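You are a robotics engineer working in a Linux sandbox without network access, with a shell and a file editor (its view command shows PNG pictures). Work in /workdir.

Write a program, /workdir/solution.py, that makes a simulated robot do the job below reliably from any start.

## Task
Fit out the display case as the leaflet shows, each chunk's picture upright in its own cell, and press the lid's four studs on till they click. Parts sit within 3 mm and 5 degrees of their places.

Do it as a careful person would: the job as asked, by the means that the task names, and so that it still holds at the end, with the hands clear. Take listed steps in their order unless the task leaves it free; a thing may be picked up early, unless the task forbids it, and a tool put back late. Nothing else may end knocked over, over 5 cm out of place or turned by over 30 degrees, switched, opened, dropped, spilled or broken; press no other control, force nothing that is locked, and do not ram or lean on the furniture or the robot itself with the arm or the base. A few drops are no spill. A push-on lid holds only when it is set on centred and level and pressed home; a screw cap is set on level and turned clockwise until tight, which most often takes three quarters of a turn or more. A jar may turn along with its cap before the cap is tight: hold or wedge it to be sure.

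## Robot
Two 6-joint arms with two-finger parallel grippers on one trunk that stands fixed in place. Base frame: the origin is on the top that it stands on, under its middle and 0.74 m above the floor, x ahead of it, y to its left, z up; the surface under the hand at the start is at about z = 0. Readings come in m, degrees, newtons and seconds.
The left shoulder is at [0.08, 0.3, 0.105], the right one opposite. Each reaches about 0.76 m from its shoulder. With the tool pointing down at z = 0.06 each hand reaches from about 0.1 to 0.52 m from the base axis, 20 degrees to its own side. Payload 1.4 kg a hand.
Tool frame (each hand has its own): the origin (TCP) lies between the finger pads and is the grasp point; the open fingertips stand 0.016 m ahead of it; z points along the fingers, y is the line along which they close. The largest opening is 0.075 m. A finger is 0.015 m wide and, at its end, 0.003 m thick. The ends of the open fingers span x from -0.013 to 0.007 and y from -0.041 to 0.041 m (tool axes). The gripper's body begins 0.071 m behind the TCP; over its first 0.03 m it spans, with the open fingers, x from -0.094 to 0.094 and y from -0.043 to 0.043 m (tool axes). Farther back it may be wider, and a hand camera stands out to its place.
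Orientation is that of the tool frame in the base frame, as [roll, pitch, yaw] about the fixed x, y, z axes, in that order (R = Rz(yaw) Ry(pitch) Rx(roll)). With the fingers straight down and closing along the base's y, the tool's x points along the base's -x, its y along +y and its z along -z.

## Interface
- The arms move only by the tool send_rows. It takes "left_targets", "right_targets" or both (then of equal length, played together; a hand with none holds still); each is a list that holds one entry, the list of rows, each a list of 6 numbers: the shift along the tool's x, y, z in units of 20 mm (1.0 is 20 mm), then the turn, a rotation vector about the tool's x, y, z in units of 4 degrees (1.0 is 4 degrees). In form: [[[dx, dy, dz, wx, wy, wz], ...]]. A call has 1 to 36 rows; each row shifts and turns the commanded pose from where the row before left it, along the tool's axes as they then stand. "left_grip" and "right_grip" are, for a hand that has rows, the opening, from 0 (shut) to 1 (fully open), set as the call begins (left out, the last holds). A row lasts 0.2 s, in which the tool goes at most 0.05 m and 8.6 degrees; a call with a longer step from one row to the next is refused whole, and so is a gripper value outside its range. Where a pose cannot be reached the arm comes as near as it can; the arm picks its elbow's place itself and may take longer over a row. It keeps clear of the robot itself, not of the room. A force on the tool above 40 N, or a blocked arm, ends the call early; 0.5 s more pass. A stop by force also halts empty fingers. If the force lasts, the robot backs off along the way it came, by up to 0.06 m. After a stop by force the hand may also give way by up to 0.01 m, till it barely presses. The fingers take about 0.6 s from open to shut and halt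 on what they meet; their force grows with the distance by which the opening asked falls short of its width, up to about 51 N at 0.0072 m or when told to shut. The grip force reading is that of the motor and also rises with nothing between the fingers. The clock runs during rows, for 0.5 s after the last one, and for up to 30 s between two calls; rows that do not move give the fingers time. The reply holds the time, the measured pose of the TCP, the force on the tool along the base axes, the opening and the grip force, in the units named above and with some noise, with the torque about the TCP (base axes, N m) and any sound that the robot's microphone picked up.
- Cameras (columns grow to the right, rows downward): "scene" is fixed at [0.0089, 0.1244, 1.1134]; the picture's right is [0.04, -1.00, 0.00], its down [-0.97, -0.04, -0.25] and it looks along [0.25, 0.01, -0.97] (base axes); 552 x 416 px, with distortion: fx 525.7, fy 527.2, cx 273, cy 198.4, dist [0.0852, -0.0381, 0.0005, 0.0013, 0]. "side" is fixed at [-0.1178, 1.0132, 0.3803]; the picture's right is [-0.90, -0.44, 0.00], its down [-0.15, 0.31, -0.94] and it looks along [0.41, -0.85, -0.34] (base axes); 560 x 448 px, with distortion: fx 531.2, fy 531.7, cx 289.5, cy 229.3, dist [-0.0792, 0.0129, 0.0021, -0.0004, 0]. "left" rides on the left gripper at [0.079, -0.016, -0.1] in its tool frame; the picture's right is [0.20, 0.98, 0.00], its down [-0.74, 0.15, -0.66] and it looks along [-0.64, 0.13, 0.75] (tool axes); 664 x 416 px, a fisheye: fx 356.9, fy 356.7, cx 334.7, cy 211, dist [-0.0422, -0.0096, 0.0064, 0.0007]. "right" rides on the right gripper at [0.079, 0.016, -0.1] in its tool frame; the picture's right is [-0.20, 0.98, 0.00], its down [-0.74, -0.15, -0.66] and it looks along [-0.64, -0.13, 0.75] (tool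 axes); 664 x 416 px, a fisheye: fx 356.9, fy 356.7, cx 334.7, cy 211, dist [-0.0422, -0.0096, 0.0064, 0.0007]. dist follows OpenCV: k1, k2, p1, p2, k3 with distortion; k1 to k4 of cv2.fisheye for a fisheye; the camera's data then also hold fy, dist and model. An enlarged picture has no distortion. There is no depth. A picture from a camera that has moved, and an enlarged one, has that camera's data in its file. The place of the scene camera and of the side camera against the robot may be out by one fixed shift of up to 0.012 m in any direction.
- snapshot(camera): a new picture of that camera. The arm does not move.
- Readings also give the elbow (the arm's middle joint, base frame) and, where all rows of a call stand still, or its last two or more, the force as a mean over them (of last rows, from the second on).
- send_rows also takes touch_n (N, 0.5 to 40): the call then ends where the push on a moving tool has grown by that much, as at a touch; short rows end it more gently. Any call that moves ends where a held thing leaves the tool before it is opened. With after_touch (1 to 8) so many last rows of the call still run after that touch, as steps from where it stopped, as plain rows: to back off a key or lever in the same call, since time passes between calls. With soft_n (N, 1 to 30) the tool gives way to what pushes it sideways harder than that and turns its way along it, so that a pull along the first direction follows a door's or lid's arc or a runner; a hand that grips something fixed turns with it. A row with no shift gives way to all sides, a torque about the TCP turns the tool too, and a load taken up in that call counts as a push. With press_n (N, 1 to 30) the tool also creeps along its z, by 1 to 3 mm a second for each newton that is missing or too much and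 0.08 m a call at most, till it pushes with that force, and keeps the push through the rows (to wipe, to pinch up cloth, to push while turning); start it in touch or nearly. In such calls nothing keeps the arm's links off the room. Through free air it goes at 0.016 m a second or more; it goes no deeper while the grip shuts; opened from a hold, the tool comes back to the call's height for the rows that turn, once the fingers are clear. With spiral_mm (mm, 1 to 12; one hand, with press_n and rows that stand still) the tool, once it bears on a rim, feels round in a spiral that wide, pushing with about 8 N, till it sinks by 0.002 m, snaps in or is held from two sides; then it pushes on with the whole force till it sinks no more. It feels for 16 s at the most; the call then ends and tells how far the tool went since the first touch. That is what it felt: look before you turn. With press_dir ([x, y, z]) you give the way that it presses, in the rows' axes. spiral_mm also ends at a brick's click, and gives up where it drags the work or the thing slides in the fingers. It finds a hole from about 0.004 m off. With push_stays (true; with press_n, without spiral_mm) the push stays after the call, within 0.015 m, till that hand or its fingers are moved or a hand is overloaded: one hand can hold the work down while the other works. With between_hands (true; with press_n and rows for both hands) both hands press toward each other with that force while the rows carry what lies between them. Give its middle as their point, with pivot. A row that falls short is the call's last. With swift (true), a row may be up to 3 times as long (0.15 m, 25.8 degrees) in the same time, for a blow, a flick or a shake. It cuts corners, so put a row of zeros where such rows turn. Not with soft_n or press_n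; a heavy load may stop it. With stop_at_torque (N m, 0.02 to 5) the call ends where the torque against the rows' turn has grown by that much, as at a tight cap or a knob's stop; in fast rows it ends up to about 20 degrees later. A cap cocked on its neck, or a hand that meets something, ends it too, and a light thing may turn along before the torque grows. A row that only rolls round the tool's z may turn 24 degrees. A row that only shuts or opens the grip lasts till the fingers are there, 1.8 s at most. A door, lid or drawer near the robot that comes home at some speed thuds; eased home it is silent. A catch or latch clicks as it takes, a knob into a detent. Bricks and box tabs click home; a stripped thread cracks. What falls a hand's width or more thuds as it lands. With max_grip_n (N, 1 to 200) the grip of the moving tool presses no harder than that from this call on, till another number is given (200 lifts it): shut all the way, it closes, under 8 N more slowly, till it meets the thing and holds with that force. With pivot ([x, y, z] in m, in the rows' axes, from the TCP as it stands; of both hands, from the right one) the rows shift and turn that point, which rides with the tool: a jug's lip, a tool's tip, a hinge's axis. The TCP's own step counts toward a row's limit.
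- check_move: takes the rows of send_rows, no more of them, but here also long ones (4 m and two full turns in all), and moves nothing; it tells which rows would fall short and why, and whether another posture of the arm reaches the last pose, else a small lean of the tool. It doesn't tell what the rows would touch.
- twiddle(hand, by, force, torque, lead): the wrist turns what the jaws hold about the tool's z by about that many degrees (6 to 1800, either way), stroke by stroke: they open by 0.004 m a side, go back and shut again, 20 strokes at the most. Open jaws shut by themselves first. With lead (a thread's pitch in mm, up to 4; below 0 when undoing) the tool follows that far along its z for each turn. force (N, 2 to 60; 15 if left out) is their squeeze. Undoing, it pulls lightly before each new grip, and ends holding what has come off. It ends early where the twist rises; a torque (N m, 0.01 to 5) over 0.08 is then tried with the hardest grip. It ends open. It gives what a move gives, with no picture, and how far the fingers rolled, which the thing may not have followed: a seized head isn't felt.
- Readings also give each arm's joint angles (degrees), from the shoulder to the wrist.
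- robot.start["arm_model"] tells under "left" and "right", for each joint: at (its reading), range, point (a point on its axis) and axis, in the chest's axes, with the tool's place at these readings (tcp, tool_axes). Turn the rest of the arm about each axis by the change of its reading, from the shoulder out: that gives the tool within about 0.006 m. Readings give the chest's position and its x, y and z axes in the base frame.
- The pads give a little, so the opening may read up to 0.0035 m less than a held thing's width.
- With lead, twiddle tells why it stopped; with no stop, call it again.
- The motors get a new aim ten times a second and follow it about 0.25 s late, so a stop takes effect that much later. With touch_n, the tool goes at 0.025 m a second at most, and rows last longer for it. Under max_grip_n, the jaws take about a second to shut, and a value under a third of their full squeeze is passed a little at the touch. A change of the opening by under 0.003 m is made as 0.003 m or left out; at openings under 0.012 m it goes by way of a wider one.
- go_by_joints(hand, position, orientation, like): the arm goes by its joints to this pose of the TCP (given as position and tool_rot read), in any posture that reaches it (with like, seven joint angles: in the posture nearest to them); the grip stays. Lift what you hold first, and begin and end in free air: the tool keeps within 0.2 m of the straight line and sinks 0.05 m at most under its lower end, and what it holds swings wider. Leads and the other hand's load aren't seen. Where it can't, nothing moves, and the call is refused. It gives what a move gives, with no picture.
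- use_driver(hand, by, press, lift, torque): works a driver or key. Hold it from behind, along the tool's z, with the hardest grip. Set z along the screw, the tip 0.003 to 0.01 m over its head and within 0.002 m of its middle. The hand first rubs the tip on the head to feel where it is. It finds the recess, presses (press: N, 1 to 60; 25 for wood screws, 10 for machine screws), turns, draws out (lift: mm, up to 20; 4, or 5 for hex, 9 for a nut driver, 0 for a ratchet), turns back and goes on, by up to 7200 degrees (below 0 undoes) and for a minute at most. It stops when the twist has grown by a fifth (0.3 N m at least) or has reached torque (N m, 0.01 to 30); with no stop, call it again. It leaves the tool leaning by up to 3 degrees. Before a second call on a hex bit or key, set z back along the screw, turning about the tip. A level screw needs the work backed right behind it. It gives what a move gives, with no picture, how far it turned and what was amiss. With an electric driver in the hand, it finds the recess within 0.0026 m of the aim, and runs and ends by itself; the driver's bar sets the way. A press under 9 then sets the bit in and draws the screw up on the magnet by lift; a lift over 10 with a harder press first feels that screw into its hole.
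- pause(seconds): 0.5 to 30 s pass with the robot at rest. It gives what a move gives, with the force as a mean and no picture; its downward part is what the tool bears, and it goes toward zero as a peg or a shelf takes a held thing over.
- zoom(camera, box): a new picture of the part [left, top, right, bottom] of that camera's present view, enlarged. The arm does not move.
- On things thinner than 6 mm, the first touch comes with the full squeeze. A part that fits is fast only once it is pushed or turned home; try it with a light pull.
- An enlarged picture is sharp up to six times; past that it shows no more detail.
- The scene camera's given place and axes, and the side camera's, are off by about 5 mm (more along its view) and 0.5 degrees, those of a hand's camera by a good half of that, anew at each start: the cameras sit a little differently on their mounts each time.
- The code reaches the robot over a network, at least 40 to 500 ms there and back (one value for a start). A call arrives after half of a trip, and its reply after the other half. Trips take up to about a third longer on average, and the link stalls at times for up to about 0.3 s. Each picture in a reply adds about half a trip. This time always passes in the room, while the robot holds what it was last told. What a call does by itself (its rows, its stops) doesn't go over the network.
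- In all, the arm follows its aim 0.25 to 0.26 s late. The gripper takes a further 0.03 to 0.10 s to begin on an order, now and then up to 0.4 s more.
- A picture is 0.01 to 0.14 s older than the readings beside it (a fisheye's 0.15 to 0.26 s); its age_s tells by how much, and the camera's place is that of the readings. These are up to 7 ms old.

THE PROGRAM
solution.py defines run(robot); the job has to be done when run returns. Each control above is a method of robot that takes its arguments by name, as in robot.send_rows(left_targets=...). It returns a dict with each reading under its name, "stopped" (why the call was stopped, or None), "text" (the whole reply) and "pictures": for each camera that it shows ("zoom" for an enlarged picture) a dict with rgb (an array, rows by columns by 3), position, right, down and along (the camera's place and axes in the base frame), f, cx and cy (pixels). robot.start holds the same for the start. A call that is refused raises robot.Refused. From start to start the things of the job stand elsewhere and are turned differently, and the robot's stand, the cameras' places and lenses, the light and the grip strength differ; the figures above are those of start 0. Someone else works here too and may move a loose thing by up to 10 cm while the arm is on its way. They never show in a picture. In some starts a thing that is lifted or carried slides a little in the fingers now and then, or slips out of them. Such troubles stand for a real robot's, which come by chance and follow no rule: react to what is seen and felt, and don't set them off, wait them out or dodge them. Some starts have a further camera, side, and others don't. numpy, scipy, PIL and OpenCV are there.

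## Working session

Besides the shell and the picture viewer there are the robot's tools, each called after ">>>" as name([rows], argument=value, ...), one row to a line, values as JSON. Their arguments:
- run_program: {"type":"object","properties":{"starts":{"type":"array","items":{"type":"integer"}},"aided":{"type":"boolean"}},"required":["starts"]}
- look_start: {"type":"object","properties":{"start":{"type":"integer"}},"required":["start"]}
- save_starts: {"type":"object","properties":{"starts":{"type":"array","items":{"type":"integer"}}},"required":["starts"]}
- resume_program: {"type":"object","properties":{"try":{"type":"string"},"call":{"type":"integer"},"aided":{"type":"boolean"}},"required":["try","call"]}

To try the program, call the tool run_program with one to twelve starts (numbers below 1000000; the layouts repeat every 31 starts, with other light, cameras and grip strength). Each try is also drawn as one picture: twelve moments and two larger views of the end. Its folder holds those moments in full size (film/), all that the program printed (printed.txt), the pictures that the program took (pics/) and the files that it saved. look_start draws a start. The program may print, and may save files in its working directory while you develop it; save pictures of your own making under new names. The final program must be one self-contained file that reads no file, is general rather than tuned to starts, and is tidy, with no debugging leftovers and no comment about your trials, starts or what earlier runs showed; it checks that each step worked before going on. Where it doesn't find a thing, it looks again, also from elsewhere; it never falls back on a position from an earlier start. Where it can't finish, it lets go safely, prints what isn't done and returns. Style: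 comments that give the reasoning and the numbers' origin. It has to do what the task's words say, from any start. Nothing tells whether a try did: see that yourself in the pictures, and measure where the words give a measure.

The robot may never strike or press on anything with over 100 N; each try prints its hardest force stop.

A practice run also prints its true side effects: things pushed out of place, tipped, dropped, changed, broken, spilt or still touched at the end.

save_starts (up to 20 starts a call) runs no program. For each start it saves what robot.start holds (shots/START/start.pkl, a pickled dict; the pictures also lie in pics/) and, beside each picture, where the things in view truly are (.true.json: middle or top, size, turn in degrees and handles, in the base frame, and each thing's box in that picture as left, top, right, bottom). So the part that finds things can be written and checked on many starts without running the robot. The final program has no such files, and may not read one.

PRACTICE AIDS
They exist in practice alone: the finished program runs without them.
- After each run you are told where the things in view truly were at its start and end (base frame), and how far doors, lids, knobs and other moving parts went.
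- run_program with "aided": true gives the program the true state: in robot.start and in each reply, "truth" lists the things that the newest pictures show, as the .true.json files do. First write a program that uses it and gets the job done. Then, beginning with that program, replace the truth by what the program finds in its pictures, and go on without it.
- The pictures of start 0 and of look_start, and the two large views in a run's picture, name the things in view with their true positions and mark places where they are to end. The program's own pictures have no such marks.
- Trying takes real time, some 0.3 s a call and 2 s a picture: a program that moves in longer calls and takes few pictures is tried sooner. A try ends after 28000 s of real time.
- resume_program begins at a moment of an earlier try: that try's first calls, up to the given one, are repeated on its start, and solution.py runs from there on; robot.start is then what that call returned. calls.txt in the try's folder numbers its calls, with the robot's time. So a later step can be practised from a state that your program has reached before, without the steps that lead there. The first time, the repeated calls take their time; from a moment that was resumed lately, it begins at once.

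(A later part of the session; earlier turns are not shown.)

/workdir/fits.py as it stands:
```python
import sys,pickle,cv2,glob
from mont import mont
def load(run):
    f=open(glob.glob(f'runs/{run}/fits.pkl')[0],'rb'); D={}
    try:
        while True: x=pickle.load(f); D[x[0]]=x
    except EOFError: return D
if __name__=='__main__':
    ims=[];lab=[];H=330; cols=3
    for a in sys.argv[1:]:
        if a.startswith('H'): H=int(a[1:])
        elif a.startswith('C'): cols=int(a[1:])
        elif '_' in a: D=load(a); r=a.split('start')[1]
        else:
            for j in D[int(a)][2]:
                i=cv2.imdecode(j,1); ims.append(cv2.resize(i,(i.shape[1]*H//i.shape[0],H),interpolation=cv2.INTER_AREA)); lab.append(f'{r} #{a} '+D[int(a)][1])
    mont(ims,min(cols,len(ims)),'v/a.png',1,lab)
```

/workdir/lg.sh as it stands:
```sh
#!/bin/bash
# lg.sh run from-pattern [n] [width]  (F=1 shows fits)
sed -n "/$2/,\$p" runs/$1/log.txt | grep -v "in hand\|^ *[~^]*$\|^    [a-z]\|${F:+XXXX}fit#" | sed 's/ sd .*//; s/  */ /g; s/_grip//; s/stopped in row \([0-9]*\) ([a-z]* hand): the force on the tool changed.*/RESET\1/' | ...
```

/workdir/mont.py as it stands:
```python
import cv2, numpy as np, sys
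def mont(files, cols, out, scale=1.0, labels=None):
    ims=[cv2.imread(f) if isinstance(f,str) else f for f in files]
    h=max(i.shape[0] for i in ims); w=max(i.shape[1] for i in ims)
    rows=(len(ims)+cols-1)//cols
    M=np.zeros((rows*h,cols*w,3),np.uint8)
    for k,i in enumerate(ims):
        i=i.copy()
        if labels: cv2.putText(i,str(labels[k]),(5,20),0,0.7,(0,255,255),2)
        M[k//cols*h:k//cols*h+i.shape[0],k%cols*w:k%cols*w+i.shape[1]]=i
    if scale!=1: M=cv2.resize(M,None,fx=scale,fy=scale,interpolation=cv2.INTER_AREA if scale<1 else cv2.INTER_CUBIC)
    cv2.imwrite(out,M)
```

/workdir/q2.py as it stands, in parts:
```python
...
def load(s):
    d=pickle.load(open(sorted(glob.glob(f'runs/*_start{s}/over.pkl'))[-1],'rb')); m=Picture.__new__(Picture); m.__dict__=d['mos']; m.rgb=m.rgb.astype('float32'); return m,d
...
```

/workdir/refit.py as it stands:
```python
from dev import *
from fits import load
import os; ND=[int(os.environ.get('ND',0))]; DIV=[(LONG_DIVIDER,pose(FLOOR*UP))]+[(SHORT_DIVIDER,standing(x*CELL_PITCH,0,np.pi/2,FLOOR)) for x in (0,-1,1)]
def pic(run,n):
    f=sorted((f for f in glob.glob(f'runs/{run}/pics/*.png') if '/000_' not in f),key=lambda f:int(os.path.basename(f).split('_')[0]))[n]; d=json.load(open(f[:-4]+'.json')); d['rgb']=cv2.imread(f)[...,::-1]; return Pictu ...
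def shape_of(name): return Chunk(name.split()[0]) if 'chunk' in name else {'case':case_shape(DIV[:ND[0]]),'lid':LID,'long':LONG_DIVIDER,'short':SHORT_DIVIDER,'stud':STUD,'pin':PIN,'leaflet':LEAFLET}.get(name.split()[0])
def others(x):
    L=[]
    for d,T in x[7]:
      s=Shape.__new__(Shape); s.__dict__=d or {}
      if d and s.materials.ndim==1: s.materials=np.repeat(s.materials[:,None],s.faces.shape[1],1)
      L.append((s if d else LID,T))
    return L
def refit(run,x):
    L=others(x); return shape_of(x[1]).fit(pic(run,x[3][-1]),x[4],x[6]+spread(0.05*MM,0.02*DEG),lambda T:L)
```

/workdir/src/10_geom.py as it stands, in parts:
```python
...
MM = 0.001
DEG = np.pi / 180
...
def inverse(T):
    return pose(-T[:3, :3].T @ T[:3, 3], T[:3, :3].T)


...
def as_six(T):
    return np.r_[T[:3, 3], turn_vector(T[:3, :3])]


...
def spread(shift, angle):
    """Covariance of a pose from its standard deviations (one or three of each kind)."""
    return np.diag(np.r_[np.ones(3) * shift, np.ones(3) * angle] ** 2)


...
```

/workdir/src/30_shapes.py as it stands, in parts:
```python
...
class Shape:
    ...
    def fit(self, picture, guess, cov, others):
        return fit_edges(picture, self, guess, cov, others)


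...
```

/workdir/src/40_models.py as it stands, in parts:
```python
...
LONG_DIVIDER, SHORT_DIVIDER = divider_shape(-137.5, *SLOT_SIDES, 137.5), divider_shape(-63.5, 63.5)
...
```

```bash
cd /workdir && F=1 ./lg.sh 067_start156 "plan long" 700 180 | grep -v " send \| case " | head -120
```

```text
 86 24 plan long divider at [0.28 0.57 0. ] taking 0.02 direct 0.02 left tilt 0 None
 90 26 fit#30 rack left 1 share 0.12 n 52 d [-6.52 -0.95 -5.16 -0.11 0.18 0.41]
 90 26 fit#31 rack left 1 share 0.50 n 169 d [ 2.45 21.99 8.55 -0.13 0.37 0.19]
 90 26 fit#32 rack left 1 share 0.50 n 168 d [ 1. -0.68 8.88 0.39 -0.08 -2. ]
 90 26 fit#33 rack left 1 share 0.51 n 151 d [-2.33 0.65 6.61 -0.78 -0.15 -1.97]
 90 26 fit#34 rack left 1 share 0.49 n 143 d [-1.93 0.43 6.58 -0.77 -0.12 -2. ]
 91 26 fit#35 rack left 1 share 0.50 n 167 d [ 5.85 -0.64 8.88 0.39 -0.08 -1.99]
 91 26 fit#36 rack left 1 share 0.11 n 49 d [ -2.62 -10.69 0.89 -0.12 0.12 0.9 ]
 91 26 fit#37 rack left 1 share 0.12 n 56 d [-2.24 -5.08 0.21 -0.01 -0.02 -2.41]
 91 26 SETBACK#1 the rack was not where it had been @ aside fetch take_up take sight_part sight expect
 91 26 plan long divider at [0.21 0.54 0. ] taking 0.00 direct 0.00 left tilt 0 None
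 93 28 fit#38 rack left 1 share 0.85 n 258 d [-12.06 -0.82 2.73 0.49 0.59 0.01]
 93 28 surprise 4.953314126318625
 93 28 surprise 4.737401436383764
 93 28 surprise 4.172177797811263
 93 28 surprise 3.517499793675777
 93 28 fit#39 long divider left 1 share 0.61 n 64 d [-0.55 1.41 -0.36 3.35 0.11 0.23]
 93 28 fit#40 long divider left 1 share 0.61 n 65 d [ 0.69 1.67 -2.12 3.57 0.33 0.24]
 95 30 fit#41 rack left 1 share 0.85 n 251 d [ 0. 0.2 -0.83 0.34 -0.52 -0.29]
 95 30 fit#42 long divider left 1 share 0.50 n 64 d [-0.08 0.18 0.02 0.15 0.1 -0.01]
 95 30 fit#43 long divider left 1 share 0.50 n 65 d [-0.1 0.25 0.12 0.31 0.2 0.01]
 97 31 at grasp [ 0.65 0.19 -0.25 0.07 0.13 -0.1 ]
 110 35 fit#44 long divider left 1 share 0.78 n 47 d [-0.06 0.07 0.62 0.53 0.01 0.08]
 122 41 fit#45 long divider left 1 share 0.81 n 91 d [ 0.29 -1.35 0.19 1.95 -0.06 -0.13]
 122 41 STOOD long divider True [([0.275, 0.564, 0.019], -72.0, 0)]
 122 41 plan long divider at [0.15 0.46 0. ] taking 0.00 direct 0.00 left tilt 0 None
 127 43 fit#46 long divider left 1 share 0.76 n 89 d [ 1.11 4.71 0.74 -0.8 -0.3 0.13]
 129 45 fit#47 long divider left 1 share 0.70 n 95 d [-0.24 0.74 0.62 0.37 0.02 -0.29]
 131 47 at grasp [-0.45 -1.55 -0.11 -0.27 0.01 -0.27]
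 148 51 fit#48 long divider left 1 share 0.82 n 49 d [ 0.34 -0.12 1.07 -0.53 -0.04 0.1 ]
 158 57 fit#49 long divider left 1 share 0.81 n 92 d [ 0.97 1.14 -0.67 -2.18 -0.28 -0.21]
 158 57 STOOD long divider True [([0.275, 0.564, 0.019], -72.0, 0)]
 158 57 plan long divider at [0.15 0.46 0. ] taking 0.01 direct 0.01 left tilt 0 None
 163 59 fit#50 long divider left 1 share 0.69 n 87 d [-1.47 -4.02 -0.1 0.65 0.24 0.09]
 165 61 fit#51 long divider left 1 share 0.70 n 98 d [ 0.52 -0.35 0.5 -0.43 -0.09 -0.37]
 166 63 at grasp [ 0.18 0.05 0.35 -0.31 -0.11 -0.12]
 175 67 fit#52 long divider left 1 share 0.55 n 33 d [-0.05 0.01 -0.1 0.03 -0.18 0.11]
 175 67 fit#53 long divider left 1 share 0.63 n 36 d [11.38 -0.3 2.94 0.23 -0.18 0.15]
 184 71 KNOCK
 188 74 fit#54 long divider left 1 share 0.27 n 56 d [-0. 1.68 0.06 0.89 -0.04 0.84]
 188 74 STOOD long divider False [([0.275, 0.564, 0.019], -72.0, 0)]
 193 78 fit#55 long divider scene 1 share 0.05 n 9 d [-2.82 -1.6 -0.2 0.19 -0.28 1.61]
 193 78 fit#56 long divider scene 1 share 0.11 n 30 d [ 0.52 -10.79 -0.34 -1.2 -0.03 -0.64]
 198 80 fit#58 pink chunk left 1 share 0.87 n 2285 d [-19.53 -13.56 2.56 -0.51 1.26 1.43]
 198 80 surprise 8.344125990135769
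 198 80 surprise 8.093803951021602
 198 80 surprise 7.314940624985698
 198 80 surprise 6.209566624134325
 198 80 fit#59 black chunk left 1 share 0.80 n 2285 d [-2.13 -1.77 -0.42 -0.61 -0.39 -3.33]
 198 80 fit#60 purple chunk left 1 share 0.87 n 2285 d [-3.66 0.41 -1.99 -1.02 -0.24 -0.92]
 198 80 fit#61 stud 3 left 1 share 0.70 n 46 d [ -0.16 -7.91 -6.26 -0.68 0.45 -11.61]
 199 80 fit#62 long divider left 1 share 0.07 n 19 d [-0.68 -2.28 0.12 -0.05 0.03 0.19]
 199 80 fit#63 long divider left 1 share 0.28 n 39 d [ 0.47 -17.62 1.54 4.27 0.28 -0.56]
 200 80 fit#64 long divider left 1 share 0.72 n 99 d [-0.31 0.67 -0.4 0.02 -1.05 0.15]
 200 80 fit#65 long divider left 1 share 0.73 n 100 d [ 0.83 0.65 0.41 -0.02 -1.06 -0.15]
 200 80 fit#66 long divider left 1 share 0.50 n 82 d [-5.99 0.89 -8.38 -0.55 -1.14 -1.03]
 200 80 fit#67 long divider left 1 share 0.44 n 51 d [ 6.65 -0.26 7.57 2.7 -0.78 0.75]
 200 80 FOUND long divider ['flat'] [ 73.33 467.88 3.01] z [-0.52 -0.86 0. ] x [ 0.86 -0.52 -0. ] TRUE [([0.275, 0.564, 0.019], -72.0, 0)]
 200 80 plan long divider at [0.08 0.48 0. ] taking 1.79 direct 3.06 left tilt 0 None
 203 82 fit#68 long divider left 1 share 0.01 n 0 d [ 0. -0.1 0.48 -0.03 0.13 0.04]
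 203 82 fit#69 long divider left 1 share 0.01 n 0 d [-0.01 -0.09 0.88 -0.05 0.13 0.02]
 204 82 fit#70 long divider left 1 share 0.00 n 0 d [0. 0. 0. 0. 0. 0.]
 204 82 fit#71 long divider left 1 share 0.01 n 0 d [-0.32 0.76 -0.2 -0.01 0.34 0.33]
 204 82 fit#72 long divider left 1 share 0.20 n 46 d [ 6.41 -18.73 0.54 -0.04 -0.08 -1.82]
 204 82 fit#73 long divider left 1 share 0.27 n 59 d [ 4.11 -17.53 0.37 -0.03 -0.09 -2.07]
 211 87 fit#74 long divider scene 1 share 0.01 n 3 d [ 3.06 -1.93 -0.26 0.24 0.04 1.25]
 211 87 fit#75 long divider scene 1 share 0.13 n 34 d [ -1.6 -14.27 0.16 -0.61 -0.08 -0.37]
 211 87 fit#76 long divider scene 1 share 0.62 n 143 d [ 0.16 -0.9 2.44 0.02 1.85 -0.03]
 211 87 fit#77 long divider scene 1 share 0.52 n 118 d [ 4.65 -0.11 -2.56 -0. 1.85 0. ]
 211 87 FOUND long divider ['flat'] [189.75 398.97 3. ] z [0.52 0.86 0. ] x [-0.86 0.52 -0. ] TRUE [([0.275, 0.564, 0.019], -72.0, 0)]
 211 87 SETBACK#2 the long divider was not where it had been @ install place fetch take_up take sight_part sight
 211 87 plan long divider at [0.18 0.39 0. ] taking 1.80 direct 3.07 left tilt 0 None
 215 89 fit#78 long divider left 1 share 0.07 n 14 d [-0.73 0.24 0.53 -0.12 -0. -0.06]
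 215 89 fit#79 long divider left 1 share 0.07 n 14 d [-0.7 0.07 1.15 -0.08 -0.25 -0.05]
 216 89 fit#80 long divider left 1 share 0.18 n 23 d [ 2.29 6.45 2.36 0.85 1.15 -2.3 ]
 216 89 fit#81 long divider left 1 share 0.37 n 60 d [ 10.62 -25.44 1.82 0.13 -0.8 -1.89]
 216 89 fit#82 long divider left 1 share 0.73 n 105 d [ 3.93 -1.16 1.02 -0.17 -0.05 -0.26]
 216 89 fit#83 long divider left 1 share 0.87 n 34 d [ 7.16 -0.48 -0.28 -0.01 -0.02 0.06]
 216 89 fit#84 long divider left 1 share 0.59 n 128 d [ 14.32 -2. -11.54 -5.39 2.91 3.7 ]
 216 89 fit#85 long divider left 1 share 0.66 n 138 d [19.72 -4.03 -4.31 -4.77 2. -0.19]
 216 89 fit#86 long divider left 1 share 0.52 n 109 d [-15.72 10.34 13.59 4.64 1.98 0.97]
 216 89 fit#87 long divider left 1 share 0.51 n 128 d [-20.5 -11.17 -4.89 7.27 0.3 2.21]
 217 89 FOUND long divider ['upright'] [311.77 505.37 14. ] z [-0. -0. 1.] x [-0.25 0.97 0. ] TRUE [([0.275, 0.564, 0.019], -72.0, 0)]
 217 89 SETBACK#3 the long divider was not where it had been @ install place fetch take_up take sight_part sight expect
 217 89 plan long divider at [0.31 0.51 0. ] taking 0.00 direct 0.00 left tilt 0 None
 220 91 fit#88 long divider left 1 share 0.83 n 44 d [-1.47 7.58 4.67 -0.36 -0.81 1.49]
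 220 91 fit#89 long divider left 1 share 0.80 n 56 d [ 0.06 0.12 -0.01 -0. 0.03 0.25]
 220 91 fit#90 long divider left 1 share 0.23 n 24 d [ 8.88 -0.02 -10.25 0. 0.52 -0.01]
 220 91 fit#91 long divider left 1 share 0.27 n 35 d [-8.86 -0.01 10.48 -0.01 0.46 -0. ]
 220 91 FOUND long divider ['upright'] [304.14 499.64 14.02] z [-0. -0. 1.] x [-0.28 0.96 0. ] TRUE [([0.275, 0.564, 0.019], -72.0, 0)]
 222 93 fit#92 long divider left 1 share 0.54 n 87 d [-0.11 -0.38 -0.46 0.43 0.04 0. ]
 222 93 fit#93 long divider left 1 share 0.54 n 86 d [-0.53 -0.32 -1.2 0.83 0.16 0.04]
 224 95 at grasp [ 0.37 0.25 -0.69 -0.13 -0.15 -0.32]
 233 99 surprise 5.852148149545269
 233 99 surprise 5.4894638910466504
 233 99 surprise 4.535988244215081
 233 99 surprise 3.5740335897898876
 233 99 fit#96 long divider left 1 share 0.71 n 43 d [ 0.03 0.06 -0.86 -0.2 -0.14 -0.07]
 238 101 fit#98 long divider left 1 share 0.72 n 43 d [ 0.14 -0.01 0.12 0.06 -0.04 0.03]
 238 101 line up [ 1.18 0.02 33.34 0.01 -0.12 0.27] 1.193038233880811
 250 103 shallow [ 2.08 0.03 22.53 -0.07 -1.26 0.18]
 257 105 fit#100 long divider left 1 share 0.70 n 43 d [-0.07 -0.01 -0.05 0.09 -0.87 -0.05]
 257 105 after wiggle [ 5.46 0.71 18.25 0. -2.47 -0.14]
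 266 110 level [ 5.26 1.15 -7.07 0. -1.31 -0.31]
 271 113 fit#102 long divider left 1 share 0.67 n 39 d [ 1.58 0.34 -1.15 -0.43 -0.25 -0.14]
 271 113 line up [ 0.99 0.99 33.79 -0.17 0.34 0.1 ] 1.326330732214249
 275 115 fit#104 long divider left 1 share 0.69 n 40 d [-0.12 0.04 -0.84 -0.17 -0.69 -0.06]
 275 115 line up [-0.56 -0.09 32.63 -0.07 -0.36 0.1 ] 0.7478566062824321
 286 117 shallow [ 3.89 -0.09 22.53 -0.22 -1.72 -0.04]
 293 119 fit#106 long divider left 1 share 0.70 n 41 d [-0.01 -0.03 -0.38 -0.14 -1.38 -0.09]
 293 119 after wiggle [ 6.53 -0.58 18.85 -0.44 -2.83 -0.11]
 302 124 level [ 3.04 0.93 -7.07 -0.36 -0.86 -0.22]
 307 127 fit#108 long divider left 1 share 0.61 n 35 d [ 1.51 0.39 -0.87 -0.26 -0.1 -0.18]
 307 127 fit#109 long divider left 1 share 0.72 n 44 d [ 1.53 -0.03 -6. -0.28 -5.7 0.03]
 307 127 line up [ 0.4 0.08 30.09 -0.16 -4.97 0.36] 2.565988564985744
 311 129 fit#111 long divider left 1 share 0.73 n 45 d [-0.19 -0.17 -0.88 -0.18 -1.08 0.17]
 311 129 line up [-0.31 -1.68 34.23 -0.42 -0.81 0.08] 1.8741168473534673
 315 131 fit#113 long divider left 1 share 0.68 n 41 d [ 0. -0.07 -0.24 -0.07 -0.59 0.13]
 315 131 line up [-0.21 0.73 33.11 0.12 -0.57 0.01] 0.768255439198587
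 328 133 shallow [ 2.66 -1.44 22.11 -0.32 -1.31 0.22]
```

```bash
cd /workdir && export OMP_NUM_THREADS=1 PYTHONPATH=.:$PYTHONPATH && grep -n "rack" runs/067_start156/log.txt | head -12 | cut -c1-260; python fits.py 067_start156 30 31 33 38 39 44 H330 C3
```

```text
8:  23  22   fit#5 rack scene 1 share 0.87 n 769 d [ 2.25  3.91 -2.5  -0.02 -0.08 -2.31] sd [0.38 0.31 2.73 0.22 0.21 0.15]
9:  23  22   fit#6 rack scene 1 share 0.64 n 573 d [ 1.59 -3.93 -2.14  0.03  0.06 -2.29] sd [0.46 0.34 2.96 0.22 0.21 0.28]
37:  90  26   fit#30 rack left 1 share 0.12 n 52 d [-6.52 -0.95 -5.16 -0.11  0.18  0.41] sd [1.17 0.85 1.91 0.53 0.66 0.44]
38:  90  26   fit#31 rack left 1 share 0.50 n 169 d [ 2.45 21.99  8.55 -0.13  0.37  0.19] sd [1.36 0.23 0.62 0.39 0.73 0.34]
39:  90  26   fit#32 rack left 1 share 0.50 n 168 d [ 1.   -0.68  8.88  0.39 -0.08 -2.  ] sd [1.23 0.21 0.58 0.29 0.45 0.27]
40:  90  26   fit#33 rack left 1 share 0.51 n 151 d [-2.33  0.65  6.61 -0.78 -0.15 -1.97] sd [1.7  0.18 0.61 0.31 0.47 0.2 ]
41:  90  26   fit#34 rack left 1 share 0.49 n 143 d [-1.93  0.43  6.58 -0.77 -0.12 -2.  ] sd [1.09 0.18 0.61 0.31 0.47 0.21]
42:  91  26   fit#35 rack left 1 share 0.50 n 167 d [ 5.85 -0.64  8.88  0.39 -0.08 -1.99] sd [1.26 0.21 0.57 0.29 0.45 0.27]
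43:  91  26   fit#36 rack left 1 share 0.11 n 49 d [ -2.62 -10.69   0.89  -0.12   0.12   0.9 ] sd [3.26 4.45 2.05 0.46 0.51 1.51]
44:  91  26   fit#37 rack left 1 share 0.12 n 56 d [-2.24 -5.08  0.21 -0.01 -0.02 -2.41] sd [2.87 2.47 1.62 0.41 0.54 1.19]
45:  91  26 SETBACK#1 the rack was not where it had been @ aside fetch take_up take sight_part sight expect
48:  93  28   fit#38 rack left 1 share 0.85 n 258 d [-12.06  -0.82   2.73   0.49   0.59   0.01] sd [0.38 0.16 0.5  0.24 0.52 0.18]
```

View /workdir/v/a.png

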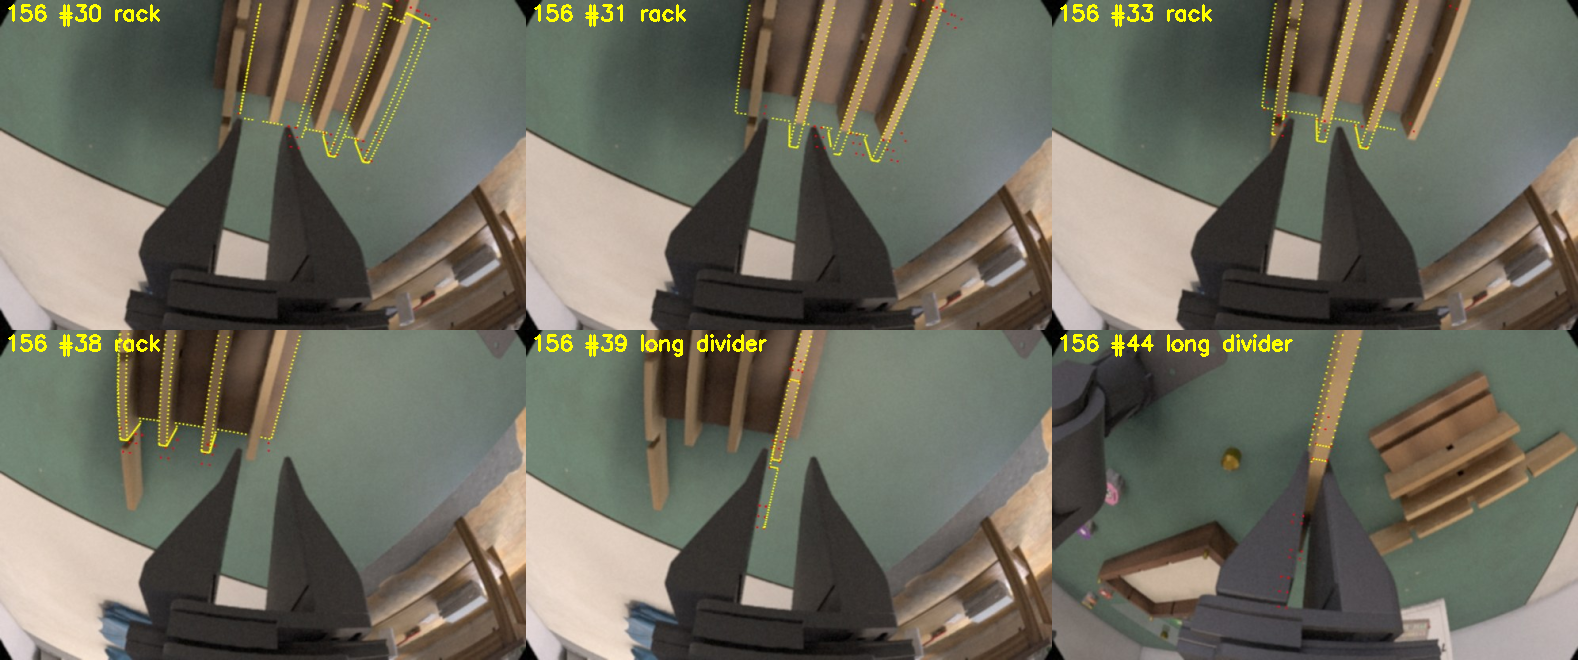

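```bash
cd /workdir && grep -l "the rack was not" runs/0[4-6]*/log.txt; echo; for f in runs/0[56]*/log.txt; do grep -m3 "rack \(left\|right\)" $f | awk -v f=${f:5:13} 'NR==1{c=$2; printf "%s ",f} $2==c{ s=$0; sub(/.*share/,"",s); sub(/ sd.*/,"",s); gsub(/  +/," ",s); printf "%s |",s} END{if(NR)print ""}'; done | sort -k2,2n | head -24 | cut -c1-210; ls runs | grep -c "^0[56]"; cat src/65_arm* | head -75
```

```text
runs/067_start156/log.txt

067_start156/  0.12 n 52 d [-6.52 -0.95 -5.16 -0.11 0.18 0.41] | 0.50 n 169 d [ 2.45 21.99 8.55 -0.13 0.37 0.19] | 0.50 n 168 d [ 1. -0.68 8.88 0.39 -0.08 -2. ] |
065_start156/  0.13 n 48 d [-1.13 -2.4 -7.26 -0.76 -0.2 0.37] | 0.51 n 170 d [ 2.57 21.56 8.79 -0.2 0.34 0.11] | 0.51 n 169 d [ 1.29 -1.08 9.24 0.4 -0.08 -2.08] |
062_start132/  0.59 n 201 d [-2.99 -6.62 -5.53 -0.04 -0.16 0.33] | 0.93 n 274 d [-22.98 -6.62 -5.18 0.15 0.79 -0.05] |
064_start141/  0.73 n 242 d [-3.77 0.38 -2.11 -2.94 0.29 -3.41] |
057_start128/  0.75 n 270 d [ 5.71 -4.22 -4.82 -1.99 -1.96 1.13] |
064_start144/  0.75 n 255 d [-0.31 0.98 -2.03 -1.03 0.41 -0.59] |
052_start110/  0.76 n 240 d [-3.44 0.01 -2.14 -2.96 0.42 -3.35] |
064_start122/  0.77 n 493 d [ 0.27 -0.21 2.96 -0.16 0.49 0.02] |
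062_start122/  0.78 n 505 d [ 0. -0.47 3.05 -0.21 0.52 0.04] |
063_start122/  0.78 n 499 d [ 0.31 -0.31 3.22 -0.21 0.54 0.03] |
065_start147/  0.78 n 284 d [ 2.95 4.65 1.72 -0.03 -0.07 -0.11] |
053_start104/  0.79 n 274 d [ 0.49 0.87 -2.05 -1.59 -0.15 -0.59] |
053_start121/  0.79 n 266 d [-1.97 0.35 0.84 -0.04 0.21 0.03] |
065_start152/  0.79 n 251 d [-4.35 1.26 -0.67 0.01 0.27 -0.2 ] |
052_start104/  0.80 n 277 d [ 0.14 2.02 1.49 -0.44 0.25 -0.32] |
057_start104/  0.80 n 274 d [ 0.61 1.01 -1.93 -1.59 -0.08 -0.54] |
062_start135/  0.80 n 265 d [-2.6 1.93 -2.14 -1.12 0.61 -0.15] |
067_start152/  0.80 n 250 d [-6.09 0.01 -0.09 -0.18 0.47 -0.03] |
064_start143/  0.81 n 277 d [ 2.26 -5.36 -3.96 -0.34 -0.74 -0.32] |
052_start113/  0.82 n 271 d [-1.32 0.36 0.11 -0.13 0.33 -0.03] |
062_start133/  0.82 n 401 d [-4.57 -9.07 -2.1 -0.82 0.4 -0.04] |
062_start129/  0.83 n 415 d [ -9.15 -14.58 -3.68 -0.95 0.59 0.25] |
065_start154/  0.84 n 497 d [ 8.48 -2.76 -2.21 -1.3 0.44 -3.1 ] |
066_start156/  0.84 n 634 d [-4.85 -8.65 3.96 -1.43 0.91 -0.01] |
103
# ---------------------------------------------------------------- moving an arm

CARRY_HEIGHT = 0.105        # of the tool: a held part then passes 2 cm or more over the case and its lid


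class Setback(Exception):
    """A step did not go as planned."""


def over(T, rise):
    """Where the tool waits before it goes to T: straight up by rise, then back along its own axis."""
    back = np.maximum(CARRY_HEIGHT - T[..., 2, 3] - rise, 0.015)
    result = T.copy()
    result[..., :3, 3] += rise * UP - back[..., None] * T[..., :3, 2]
    return result


class Arm:
    """Takes true poses and sends the commands that lead there. The true joint angles are the read
    ones plus a fixed offset, a sag in step with the joint's load, and the gears' play."""

    OFFSET_SD = np.array([1.2, 1.2, 1.2, 1.5, 2.0, 2.0]) * DEG
    SAG, SAG_SD = np.array([0, 0.04, 0.3, 0.6, 0.5, 0]) * DEG, np.array([0, 0.08, 0.15, 0.3, 0.4, 0]) * DEG   # per N m
    PLAY_SD = np.array([0.12, 0.05, 0.06, 0.12, 0.16, 0.13]) * DEG
    STIFFNESS = np.repeat([330, 20], 3)         # N m per radian: how hard the drives pull toward their commands
    ROW = np.repeat([0.02, 4 * DEG], 3)         # the units of send_rows

    def __init__(self, robot, side, belief):
        self.robot, self.side, self.belief = robot, side, belief
        self.error = np.array([np.zeros(6), self.SAG, np.zeros(6)])
        belief.admit(self, np.diag(np.r_[self.OFFSET_SD, self.SAG_SD, self.PLAY_SD] ** 2))
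        self.camera = Frame(belief, self, MOUNTS[side], spread([1.5 * MM, 1.5 * MM, 4 * MM], 0.35 * DEG))
        self.q, self.load, self.clicks, self.shunned = None, None, 0, []
        self.take(robot.start)
        self.command = self.reading

    def take(self, reply):
        roll, pitch, yaw = np.array(reply[self.side + "_tool_rot"]) * DEG
        self.reading = pose(reply[self.side + "_position"], about(2, yaw) @ about(1, pitch) @ about(0, roll))
        self.felt = np.r_[reply[self.side + "_contact_force"], reply[self.side + "_ft_torque"]]
        self.gap, self.bearing = reply[self.side + "_finger_gap"], self.felt[2]
        trace("reply", self, reply)
        heard = str(reply.get("heard"))
        self.clicks += heard.count("snap") + heard.count("click") - heard.count("pop")      # a stud pops as it comes off
        q = joints_for(self.side, self.reading, beyond=1.0)
        if self.q is not None:      # a joint that moves by more than its play may come to rest anywhere in it
            moved = np.abs(q - self.q)
            keep = np.exp(-0.02 - moved / (0.5 * DEG))
            self.error[2] *= keep
            drift = (0.08 * DEG) ** 2 * moved
            self.belief.loosen(self, np.diag(np.r_[drift, np.zeros(6), (1 - keep ** 2) * self.PLAY_SD ** 2]),
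                               np.r_[np.ones(12), keep])
        self.q = q

    def has_lost_load(self):
        return self.load is not None and self.gap < self.load.lie.width[0] - 2 * MM

    def loosen(self, angle):
        self.belief.loosen(self, np.diag(np.r_[np.full(6, angle ** 2), np.zeros(12)]))

    def loads(self, q):
        """Gravity's torque on each joint, less that of a middling posture; the masses are rough guesses."""
        near = q + np.vstack([np.zeros(6), 1e-5 * np.eye(6)])
        height = skeleton(self.side, near)[..., 2] @ [0.65, 1.1, 0.9, 0.4]
        height += tool_pose(self.side, near)[:, 2] @ [-0.0445, 0, -0.09, 1]
        return 9.81 * (height[0] - height[1:]) / 1e-5 - [0, 7.4, 5.6, 0, 0, 0]

    def misreading(self, q):
        return self.error[0] + self.error[1] * self.loads(q) + self.error[2]

    @property
    def joints(self):
        return self.q + self.misreading(self.q)

    @property
```

```bash
cd /workdir && F=1 ./lg.sh 065_start156 "plan long" 30 180 | grep -v " send "; F=1 ./lg.sh 066_start156 "plan long" 12 180 | grep -v " send "; head -36 runs/067_start156/log.txt | cut -c1-170 | grep -v "stud\|chunk"; cat dev.py | head -60
```

```text
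 153 24 plan long divider at [0.28 0.57 0. ] taking 0.02 direct 0.02 left tilt 0 None
 158 26 fit#30 rack left 1 share 0.13 n 48 d [-1.13 -2.4 -7.26 -0.76 -0.2 0.37]
 158 26 fit#31 rack left 1 share 0.51 n 170 d [ 2.57 21.56 8.79 -0.2 0.34 0.11]
 159 26 fit#32 rack left 1 share 0.51 n 169 d [ 1.29 -1.08 9.24 0.4 -0.08 -2.08]
 159 26 fit#33 rack left 1 share 0.49 n 146 d [-2.82 1.04 6.87 -0.84 -0.17 -2.03]
 159 26 fit#34 rack left 1 share 0.49 n 142 d [-2.11 0.8 6.83 -0.82 -0.14 -2.07]
 159 26 fit#35 rack left 1 share 0.48 n 166 d [ 2.28 -0.88 9.27 0.44 -0.04 -2.07]
 159 26 fit#36 rack left 1 share 0.14 n 54 d [ 3.52 -0.57 0.31 -0.02 -0.1 -0.27]
 159 26 fit#37 rack left 1 share 0.14 n 52 d [-2.63 0.77 0.9 -0.01 0.19 -0.59]
 159 26 fit#38 long divider left 1 share 0.61 n 37 d [-0. 1.24 2.48 1.12 0.13 0.1 ]
 160 26 fit#39 long divider left 1 share 0.62 n 35 d [8. 1.01 7.85 1.02 0.48 0.29]
 162 28 fit#40 rack left 1 share 0.51 n 185 d [ 1.05 0.74 -0.34 -1.1 -0.26 -0.08]
 162 28 fit#41 rack left 1 share 0.89 n 269 d [21.93 0.55 -0.59 -1.42 -0.5 0.09]
 162 28 fit#42 long divider left 1 share 0.74 n 85 d [ 0.33 -0.17 -0.67 -0.71 -0.21 -0. ]
 164 30 at grasp [-0.2 0.06 1.42 0.04 0.09 -0.34]
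 178 34 fit#43 case left 1 share 0.80 n 328 d [-7.49 -0.14 -2.33 0.78 -0.04 0.08]
 178 34 surprise 4.129600271867917
 178 34 surprise 4.004270384674984
 178 34 surprise 3.552524691118931
 178 34 fit#44 long divider left 1 share 0.72 n 43 d [-1.08 -0. 0.03 -0.36 0.01 -0.01]
 183 36 fit#45 case left 1 share 0.81 n 297 d [-1.12 -0.03 -0.31 0.64 -0.39 0.12]
 183 36 fit#46 long divider left 1 share 0.70 n 43 d [ 0.1 -0.02 0.03 -0. 0.04 0. ]
 127 42 plan long divider at [0.28 0.56 0. ] taking 0.02 direct 0.02 left tilt 0 None
 132 45 fit#66 rack left 1 share 0.88 n 306 d [ 4.6 0.16 7.63 -0.71 0.56 -0.09]
 132 45 fit#67 long divider left 1 share 0.89 n 126 d [ 0.89 0.27 1.28 -1.98 0.19 -0.05]
 134 47 fit#68 rack left 1 share 0.89 n 320 d [ 1.24 1.76 1.46 -0.88 0.16 -0.29]
 134 47 fit#69 long divider left 1 share 0.69 n 67 d [ 0.75 0.19 0.4 0.01 -0.04 -0.1 ]
 136 49 at grasp [-0.7 -0.6 0.5 0.06 0.09 -0.29]
   0   0 plates 1.0 142.0 [ 8.63 15.61 10.    0.33 -0.32 -0.17]
   8  11   send l 14 {} [249.8 460.  171.8] F [0.15, 0.02, 0.59] gap 0.075 
  10  12   send r 13 {} [ 309.2 -299.8  172. ] F [0.08, -0.71, 0.79] gap 0.075 
  18  22   fit#1 case scene 1 share 0.68 n 598 d [ 2.24 -0.41 -0.44  0.   -0.01 -0.67] sd [0.49 0.34 2.33 0.23 0.23 0.15]
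  18  22   fit#2 case scene 1 share 0.25 n 208 d [-2.39 -2.62  0.16  0.   -0.02  1.37] sd [0.68 1.14 3.55 0.23 0.25 0.41]
  20  22   fit#3 leaflet scene 1 share 1.00 n 220 d [ 0.88 -6.73  7.33  0.12 -0.25 -0.25] sd [0.43 0.26 1.59 0.2  0.21 0.1 ]
  20  22   fit#4 leaflet scene 1 share 0.41 n 49 d [ 15.51 -57.46   0.42  -0.05  -0.01   4.56] sd [2.02 0.48 2.69 0.21 0.24 0.54]
  23  22   fit#5 rack scene 1 share 0.87 n 769 d [ 2.25  3.91 -2.5  -0.02 -0.08 -2.31] sd [0.38 0.31 2.73 0.22 0.21 0.15]
  23  22   fit#6 rack scene 1 share 0.64 n 573 d [ 1.59 -3.93 -2.14  0.03  0.06 -2.29] sd [0.46 0.34 2.96 0.22 0.21 0.28]
  73  22   fit#16 lid scene 1 share 1.00 n 371 d [-1.14 -1.08 -4.16  0.2   0.12 -0.13] sd [0.53 0.68 1.85 0.19 0.18 0.15]
  85  23   send l 20 {'left_grip': 1.0} [171.  158.5 134.6] F [-0.62, 1.1, -1.21] gap 0.075 
  86  24   fit#29 case left 1 share 0.93 n 635 d [-19.4   -0.7   -7.7   -3.09   3.    -0.6 ] sd [0.27 0.46 0.37 0.19 0.21 0.18]
  86  24 nameplate left -1.0 -0.009226322
  86  24 plan long divider at [0.28 0.57 0.  ] taking 0.02 direct 0.02 left tilt 0 None
  88  25   send l 26 {'left_grip': 0.27} [253.9 581.8 100.7] F [-1.02, -1.2, -0.58] gap 0.0201 
import glob,pickle,sys,json,time
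import numpy as np
np.set_printoptions(precision=4, suppress=True, linewidth=200)
def trace(*a): pass
for _f in sorted(glob.glob('/workdir/src/*.py')): exec(compile(open(_f).read(),_f,'exec'))
from mont import mont
U=U_=np.r_[[MM]*3,[DEG]*3]
def draw(pic,shape,T,others=(),z=2,im=None,col=None):
    if im is None: im=cv2.resize((255*(pic.rgb[...,::-1]/255)**0.75).astype('uint8'),None,fx=z,fy=z,interpolation=cv2.INTER_CUBIC)
    if isinstance(shape,Chunk): X=np.vstack([circle(.0135,.019,40),line((-.007,-.0106,.019),(.007,-.0106,.019),MM)[:,:3]]); st=np.ones((len(X),1))
    else: X,n,st=shape.outline(pic,T,others)
    for uv,s in zip(pic.project(carry(T,X)),st):
        cv2.circle(im,tuple(np.int32(((uv+.5)*z-.5)*16)),12,col or ((0,255,255) if s.any() else (255,255,0)),-1,cv2.LINE_AA,4)
    return im
```

```bash
cd /workdir && export OMP_NUM_THREADS=1 PYTHONPATH=.:$PYTHONPATH && cat > t1.py <<'E'
from refit import *
run='067_start155'; D=load(run)
for n in (52,53,54,56,58,64):
    x=D[n]; L=others(x); p=pic(run,x[3][-1])
    print(n,'prior sd',np.sqrt(np.diag(x[6]))/U)
    for s in (0,6,10,14):
        f=LONG_DIVIDER.fit(p,x[4],x[6]+spread([s*MM+1e-4,1e-4,s*MM/2+1e-4],0.02*DEG),lambda T:L)
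        print('  ',s,'%.2f %d'%(f.share,f.count),(as_six(inverse(x[4])@f.T)/U).round(1))
E
python t1.py; for r in 84 105 157; do echo == $r; F=1 ./lg.sh 067_start$r "meeting" 60 170 | grep -v " send \| case " | head -16; done
```

```text
52 prior sd [4.946  6.013  7.0989 2.1631 1.35   1.5642]
   0 0.73 92 [-1.1  7.3 -0.9  2.   0.5  1.1]
   6 0.82 128 [-3.2  6.8  4.6 -1.2  0.5  1. ]
   10 0.82 125 [-4.5  6.9  7.3 -1.2  0.4  1. ]
   14 0.80 121 [-7.   7.   9.  -1.2  0.4  1. ]
53 prior sd [4.4211 2.658  5.7071 1.0598 1.3796 0.7914]
   0 0.74 111 [-3.6 -1.4 -4.6  1.4  1.   0.1]
   6 0.53 90 [-2.7  0.3  5.3  0.8  0.8  0.2]
   10 0.80 119 [-19.8  -0.    3.6   1.3   1.4   0.1]
   14 0.80 118 [-21.4   0.2   4.7   1.2   1.7   0. ]
54 prior sd [3.5833 2.5118 3.4987 1.0537 1.1189 0.7929]
   0 0.73 122 [-3.4  0.9  5.3  1.9  0.2 -0.1]
   6 0.74 124 [-4.   1.   5.9  1.9  0.4 -0.1]
   10 0.73 123 [-4.4  1.1  6.1  1.8  0.4 -0.2]
   14 0.73 123 [-4.6  1.1  6.3  1.8  0.5 -0.2]
56 prior sd [2.5935 0.5345 2.3957 0.649  1.3873 0.5143]
   0 0.75 64 [-4.4  0.2  6.8 -0.5 -0.3 -0. ]
   6 0.75 64 [-4.7  0.2  6.9 -0.6 -0.2 -0. ]
   10 0.89 78 [-10.7  -0.2   5.8  -0.6  -0.1  -0.1]
   14 0.75 64 [-4.8  0.2  7.  -0.6 -0.1 -0.1]
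58 prior sd [1.2398 0.2784 0.6986 0.4515 0.9254 0.2705]
   0 0.72 62 [-0.5  0.1  0.3 -0.1  0.  -0. ]
   6 0.85 74 [-6.7 -0.3 -0.7 -0.2  0.2 -0.1]
   10 0.85 74 [-6.7 -0.3 -0.7 -0.2  0.2 -0.1]
   14 0.85 74 [-6.7 -0.3 -0.7 -0.2  0.2 -0.1]
64 prior sd [1.0095 0.2167 0.6488 0.3289 0.8464 0.2063]
   0 0.73 63 [-0.1  0.   0.  -0.   0.  -0. ]
   6 0.86 75 [-6.2 -0.3 -1.  -0.1  0.2 -0. ]
   10 0.86 75 [-6.2 -0.3 -1.  -0.1  0.2 -0. ]
   14 0.86 75 [-6.2 -0.3 -1.  -0.1  0.2 -0. ]
== 84
 215 100 meeting 0.144132959466734 [ 214.67 39.04 135.24 33.91 -49.7 -147.23] [ 44.14 12.32 95.19 41.74 -42.74 20.91] [-75.83 -32.77 135.04 38.34 -6.1 89.22]
 222 102 fit#85 long divider right 1 share 0.76 n 84 d [-0.2 -1.03 -0.41 0.69 0.45 -0.41]
 229 104 fit#86 long divider left 1 share 0.89 n 103 d [-0.34 -6.29 -2.17 0.43 -0.09 0.52]
 232 106 fit#87 long divider left 1 share 0.73 n 152 d [-3.19 -0.66 -2.03 0.68 0.88 0.61]
 235 108 fit#88 long divider left 1 share 0.76 n 138 d [-3.06 0.02 -2.23 -0.87 1.07 -0.09]
 238 110 at grasp [-0.31 1.32 -0.03 0.28 -0.37 0.13]
 253 116 fit#90 long divider left 1 share 0.92 n 63 d [-5.89 0.2 -0.63 0.2 -0.87 0.08]
 258 118 fit#92 long divider left 1 share 0.77 n 53 d [-0.58 -0.07 0.56 0.03 -0.15 -0. ]
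 258 118 line up [-0.05 0.67 32.97 0.01 0.02 0.4 ] 1.6237698756403656
 262 120 fit#94 long divider left 1 share 0.78 n 53 d [-0.47 -0.05 0.44 0.06 -0.03 -0. ]
 262 120 line up [ 0.25 0.32 34.49 0.14 -0.27 -0. ] 0.3327250229151987
 276 122 shallow [ 4.38 0.15 21.15 0.1 -0.63 0.13]
 281 124 fit#96 long divider left 1 share 0.77 n 52 d [-0.74 -0.33 -0.55 0.11 -2.08 0.18]
 281 124 after wiggle [ 5.59 -0.62 14.58 0.41 -2.47 0.03]
 291 129 level [-2.46 -1.65 -0.76 0.11 0.38 0.42]
 296 132 fit#98 long divider left 1 share 0.76 n 52 d [ 0.66 0.15 0.38 0. 0.43 -0.19]
== 105
 164 86 meeting 3.2958975599479503 [253.97 60.16 141.75 57.71 -4.51 26.67] [-79.15 -23.76 131.94 38.58 -18.63 91.1 ] [ 38.21 14.14 96.72 39.88 -49.89 20.33]
 172 88 fit#49 long divider left 1 share 0.82 n 95 d [ 0.44 -1.05 -0.38 -1.17 0.09 -0.18]
 177 90 fit#50 long divider right 1 share 0.72 n 154 d [-6.91 -3.62 -3.1 -2.95 0.82 0.72]
 179 92 fit#51 long divider right 1 share 0.61 n 97 d [-8.04 -0.63 -5.46 1.44 0.6 0.33]
 179 92 fit#52 long divider right 1 share 0.64 n 101 d [-6.68 -0.4 -7.3 3.04 -1.42 0.61]
 179 92 surprise 4.602367728725619
 179 92 surprise 4.36222426610282
 179 92 surprise 3.831287190210399
 182 94 fit#53 long divider right 1 share 0.59 n 91 d [-5.54 -0.21 -7.11 1.71 0.84 -0.11]
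 182 94 fit#54 long divider right 1 share 0.62 n 96 d [-8.04 0.12 -5.23 2.21 1.27 -0.14]
 182 94 surprise 5.284266702979572
 182 94 surprise 4.875543312266114
 182 94 surprise 4.061900952191441
 185 96 at grasp [-0.1 -0.27 1.71 0.02 -0.14 0.12]
 192 99 SETBACK#1 the long divider cannot be fitted as it is held @ install place bring
 192 99 SETBACK#2 the long divider cannot be fitted as it is held @ install place bring
== 157
 397 224 meeting -0.9708594880014092 [261.5 -45.62 154.32 45.53 23.06 -28.74] [-38.06 25.1 80.45 58.71 41.78 -47.04] [ 25.61 -12.07 116.85 53.06 -39.27 67.78]
 401 226 fit#140 short divider 1 left 1 share 0.76 n 55 d [-1.86 1.63 0.49 1.21 -0.16 -1.01]
 405 228 fit#141 short divider 1 right 1 share 0.81 n 117 d [-1.76 4.22 1.1 -1.68 -0.1 0.13]
 407 230 fit#142 short divider 1 right 1 share 0.87 n 103 d [ 0.25 0.16 -0.27 -0.2 -0.23 0.12]
 409 232 fit#143 short divider 1 right 1 share 0.95 n 100 d [ 0.26 0.26 -0.51 0.19 -0.41 0.03]
 411 233 at grasp [ 0.7 0.49 0.73 0.02 -0.14 -0.01]
 423 239 fit#145 short divider 1 right 1 share 0.74 n 31 d [ 2.09 0.01 -0.66 -0.07 -1.61 0.19]
 427 241 fit#147 short divider 1 right 1 share 0.72 n 36 d [ 0.41 -0.03 -0.1 -0.13 -0.44 0.02]
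 427 241 line up [ 0.28 -2.3 32.98 -0.48 -0.26 0.01] 2.3129630533837626
 431 243 fit#149 short divider 1 right 1 share 0.72 n 35 d [ 0.22 -0.03 -0.15 -0.22 -0.3 0.06]
 431 243 line up [ 0.57 -0.34 34.61 -0.18 -0.12 0.23] 0.5905325014899758
 446 245 shallow [ 0.33 -0.09 20.12 -0.09 -0.69 -0.13]
 452 247 fit#151 short divider 1 right 1 share 0.81 n 20 d [-0.12 0.08 -0.12 0.01 -0.01 0.05]
 452 247 after wiggle [ 0.46 -0.28 1.47 0.03 -0.41 0.01]
 459 252 fit#153 short divider 1 right 1 share 0.87 n 56 d [-0.79 0. 0.24 -0.48 -0.31 -0.21]
 459 252 LEFT short divider 1 [ 0.2 -0.1 0.8 -0.3 -0.9 -0.1] max 1.9 TRUE [-1. 0.2 14.5] yaw -0 tilt 0
```

```bash
cd /workdir && export OMP_NUM_THREADS=1 PYTHONPATH=.:$PYTHONPATH && rm -rf src_bak67 && cp -r src src_bak67 && cat ed.py && grep -n '"fit"\|fit' exp/trace.py | head -20 && du -sh runs | tail -1 && ls runs | tail -60 | tr '\n' ' '
```

```text
def sub(p,*pairs):
    p='/workdir/src/'+p if '/' not in p else p
    import glob; p=glob.glob(p+'*')[0]; s=open(p).read()
    for a,b in zip(pairs[::2],pairs[1::2]):
        assert s.count(a)==1,(s.count(a),a)
        s=s.replace(a,b)
    open(p,'w').write(s)
44:        job,thing,cam,fit,doubt=a; arm=cam.parent
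46:            with open('meas.pkl','ab') as f: pickle.dump(dict(n=_st['n'],name=thing.name,side=arm.side,q=arm.q,load=arm.load and arm.load.name,held=job.hand_of(thing) is arm,parent=getattr(thing.parent,'name',None),G=fit.T,info=fit.information,pull=fit.pull,guess=inverse(cam.T)@thing.T,doubt=doubt,T=thing.T,cam=cam.local,err=arm.error.copy(),truth=_st.get('truth'),share=fit.share,F=arm.reply[arm.side+'_contact_force']),f)
49:    elif kind=='fit':
50:        thing,pics,guess,cov,fit,others=a; _st['n']+=1
51:        log('  fit#%d'%_st['n'],thing.name,pics[0].camera,len(pics),'share %.2f n %d'%(fit.share,fit.count),'d',as_six(inverse(guess)@fit.T)/U_,'sd',np.sqrt(np.diag(fit.cov))/U_)
55:            for T,col in ((guess,(0,0,255)),(fit.T,(0,255,255))):
57:                else: X=thing.shape.outline(pic,T,others)[0] if T is fit.T else thing.shape.corners
60:                c=np.clip(pic.project(fit.T[:3,3]).astype(int)-[300,220],0,[pic.width-600,pic.height-440]); im=im[c[1]:c[1]+440,c[0]:c[0]+600]
62:        with open('fits.pkl','ab') as f: pickle.dump((_st['n'],thing.name,ims,[getattr(p,'n',0) if p.width<700 else -1 for p in pics],guess,fit.T,cov,[({k:getattr(getattr(s,'knob',s),k) for k in ('faces','materials','middle','radius')} if s is not LID else None,T) for s,T in others if length(carry(T,s.middle)-fit.T[:3,3])<s.radius+thing.shape.radius+.15],fit.share),f)
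66:    S=[{k:(idx(v) if k in('parent','load') else v) for k,v in m.__dict__.items() if k in('parent','load','local','error','q','gap','known','fitted','command','reading','handled','shunned')} for m in M]
20G	runs
058_start120 059_start120 060_start120 061_start120 062_start117 062_start120 062_start122 062_start129 062_start130 062_start131 062_start132 062_start133 062_start134 062_start135 062_start136 062_start97 063_start117 063_start122 063_start131 063_start132 063_start137 063_start138 063_start139 063_start140 064_start117 064_start122 064_start137 064_start138 064_start139 064_start140 064_start141 064_start142 064_start143 064_start144 064_start145 064_start146 065_start147 065_start148 065_start149 065_start150 065_start151 065_start152 065_start153 065_start154 065_start155 065_start156 065_start157 065_start158 066_start112 066_start156 066_start157 066_start76 066_start84 066_start93 067_start105 067_start152 067_start155 067_start156 067_start157 067_start84 
```

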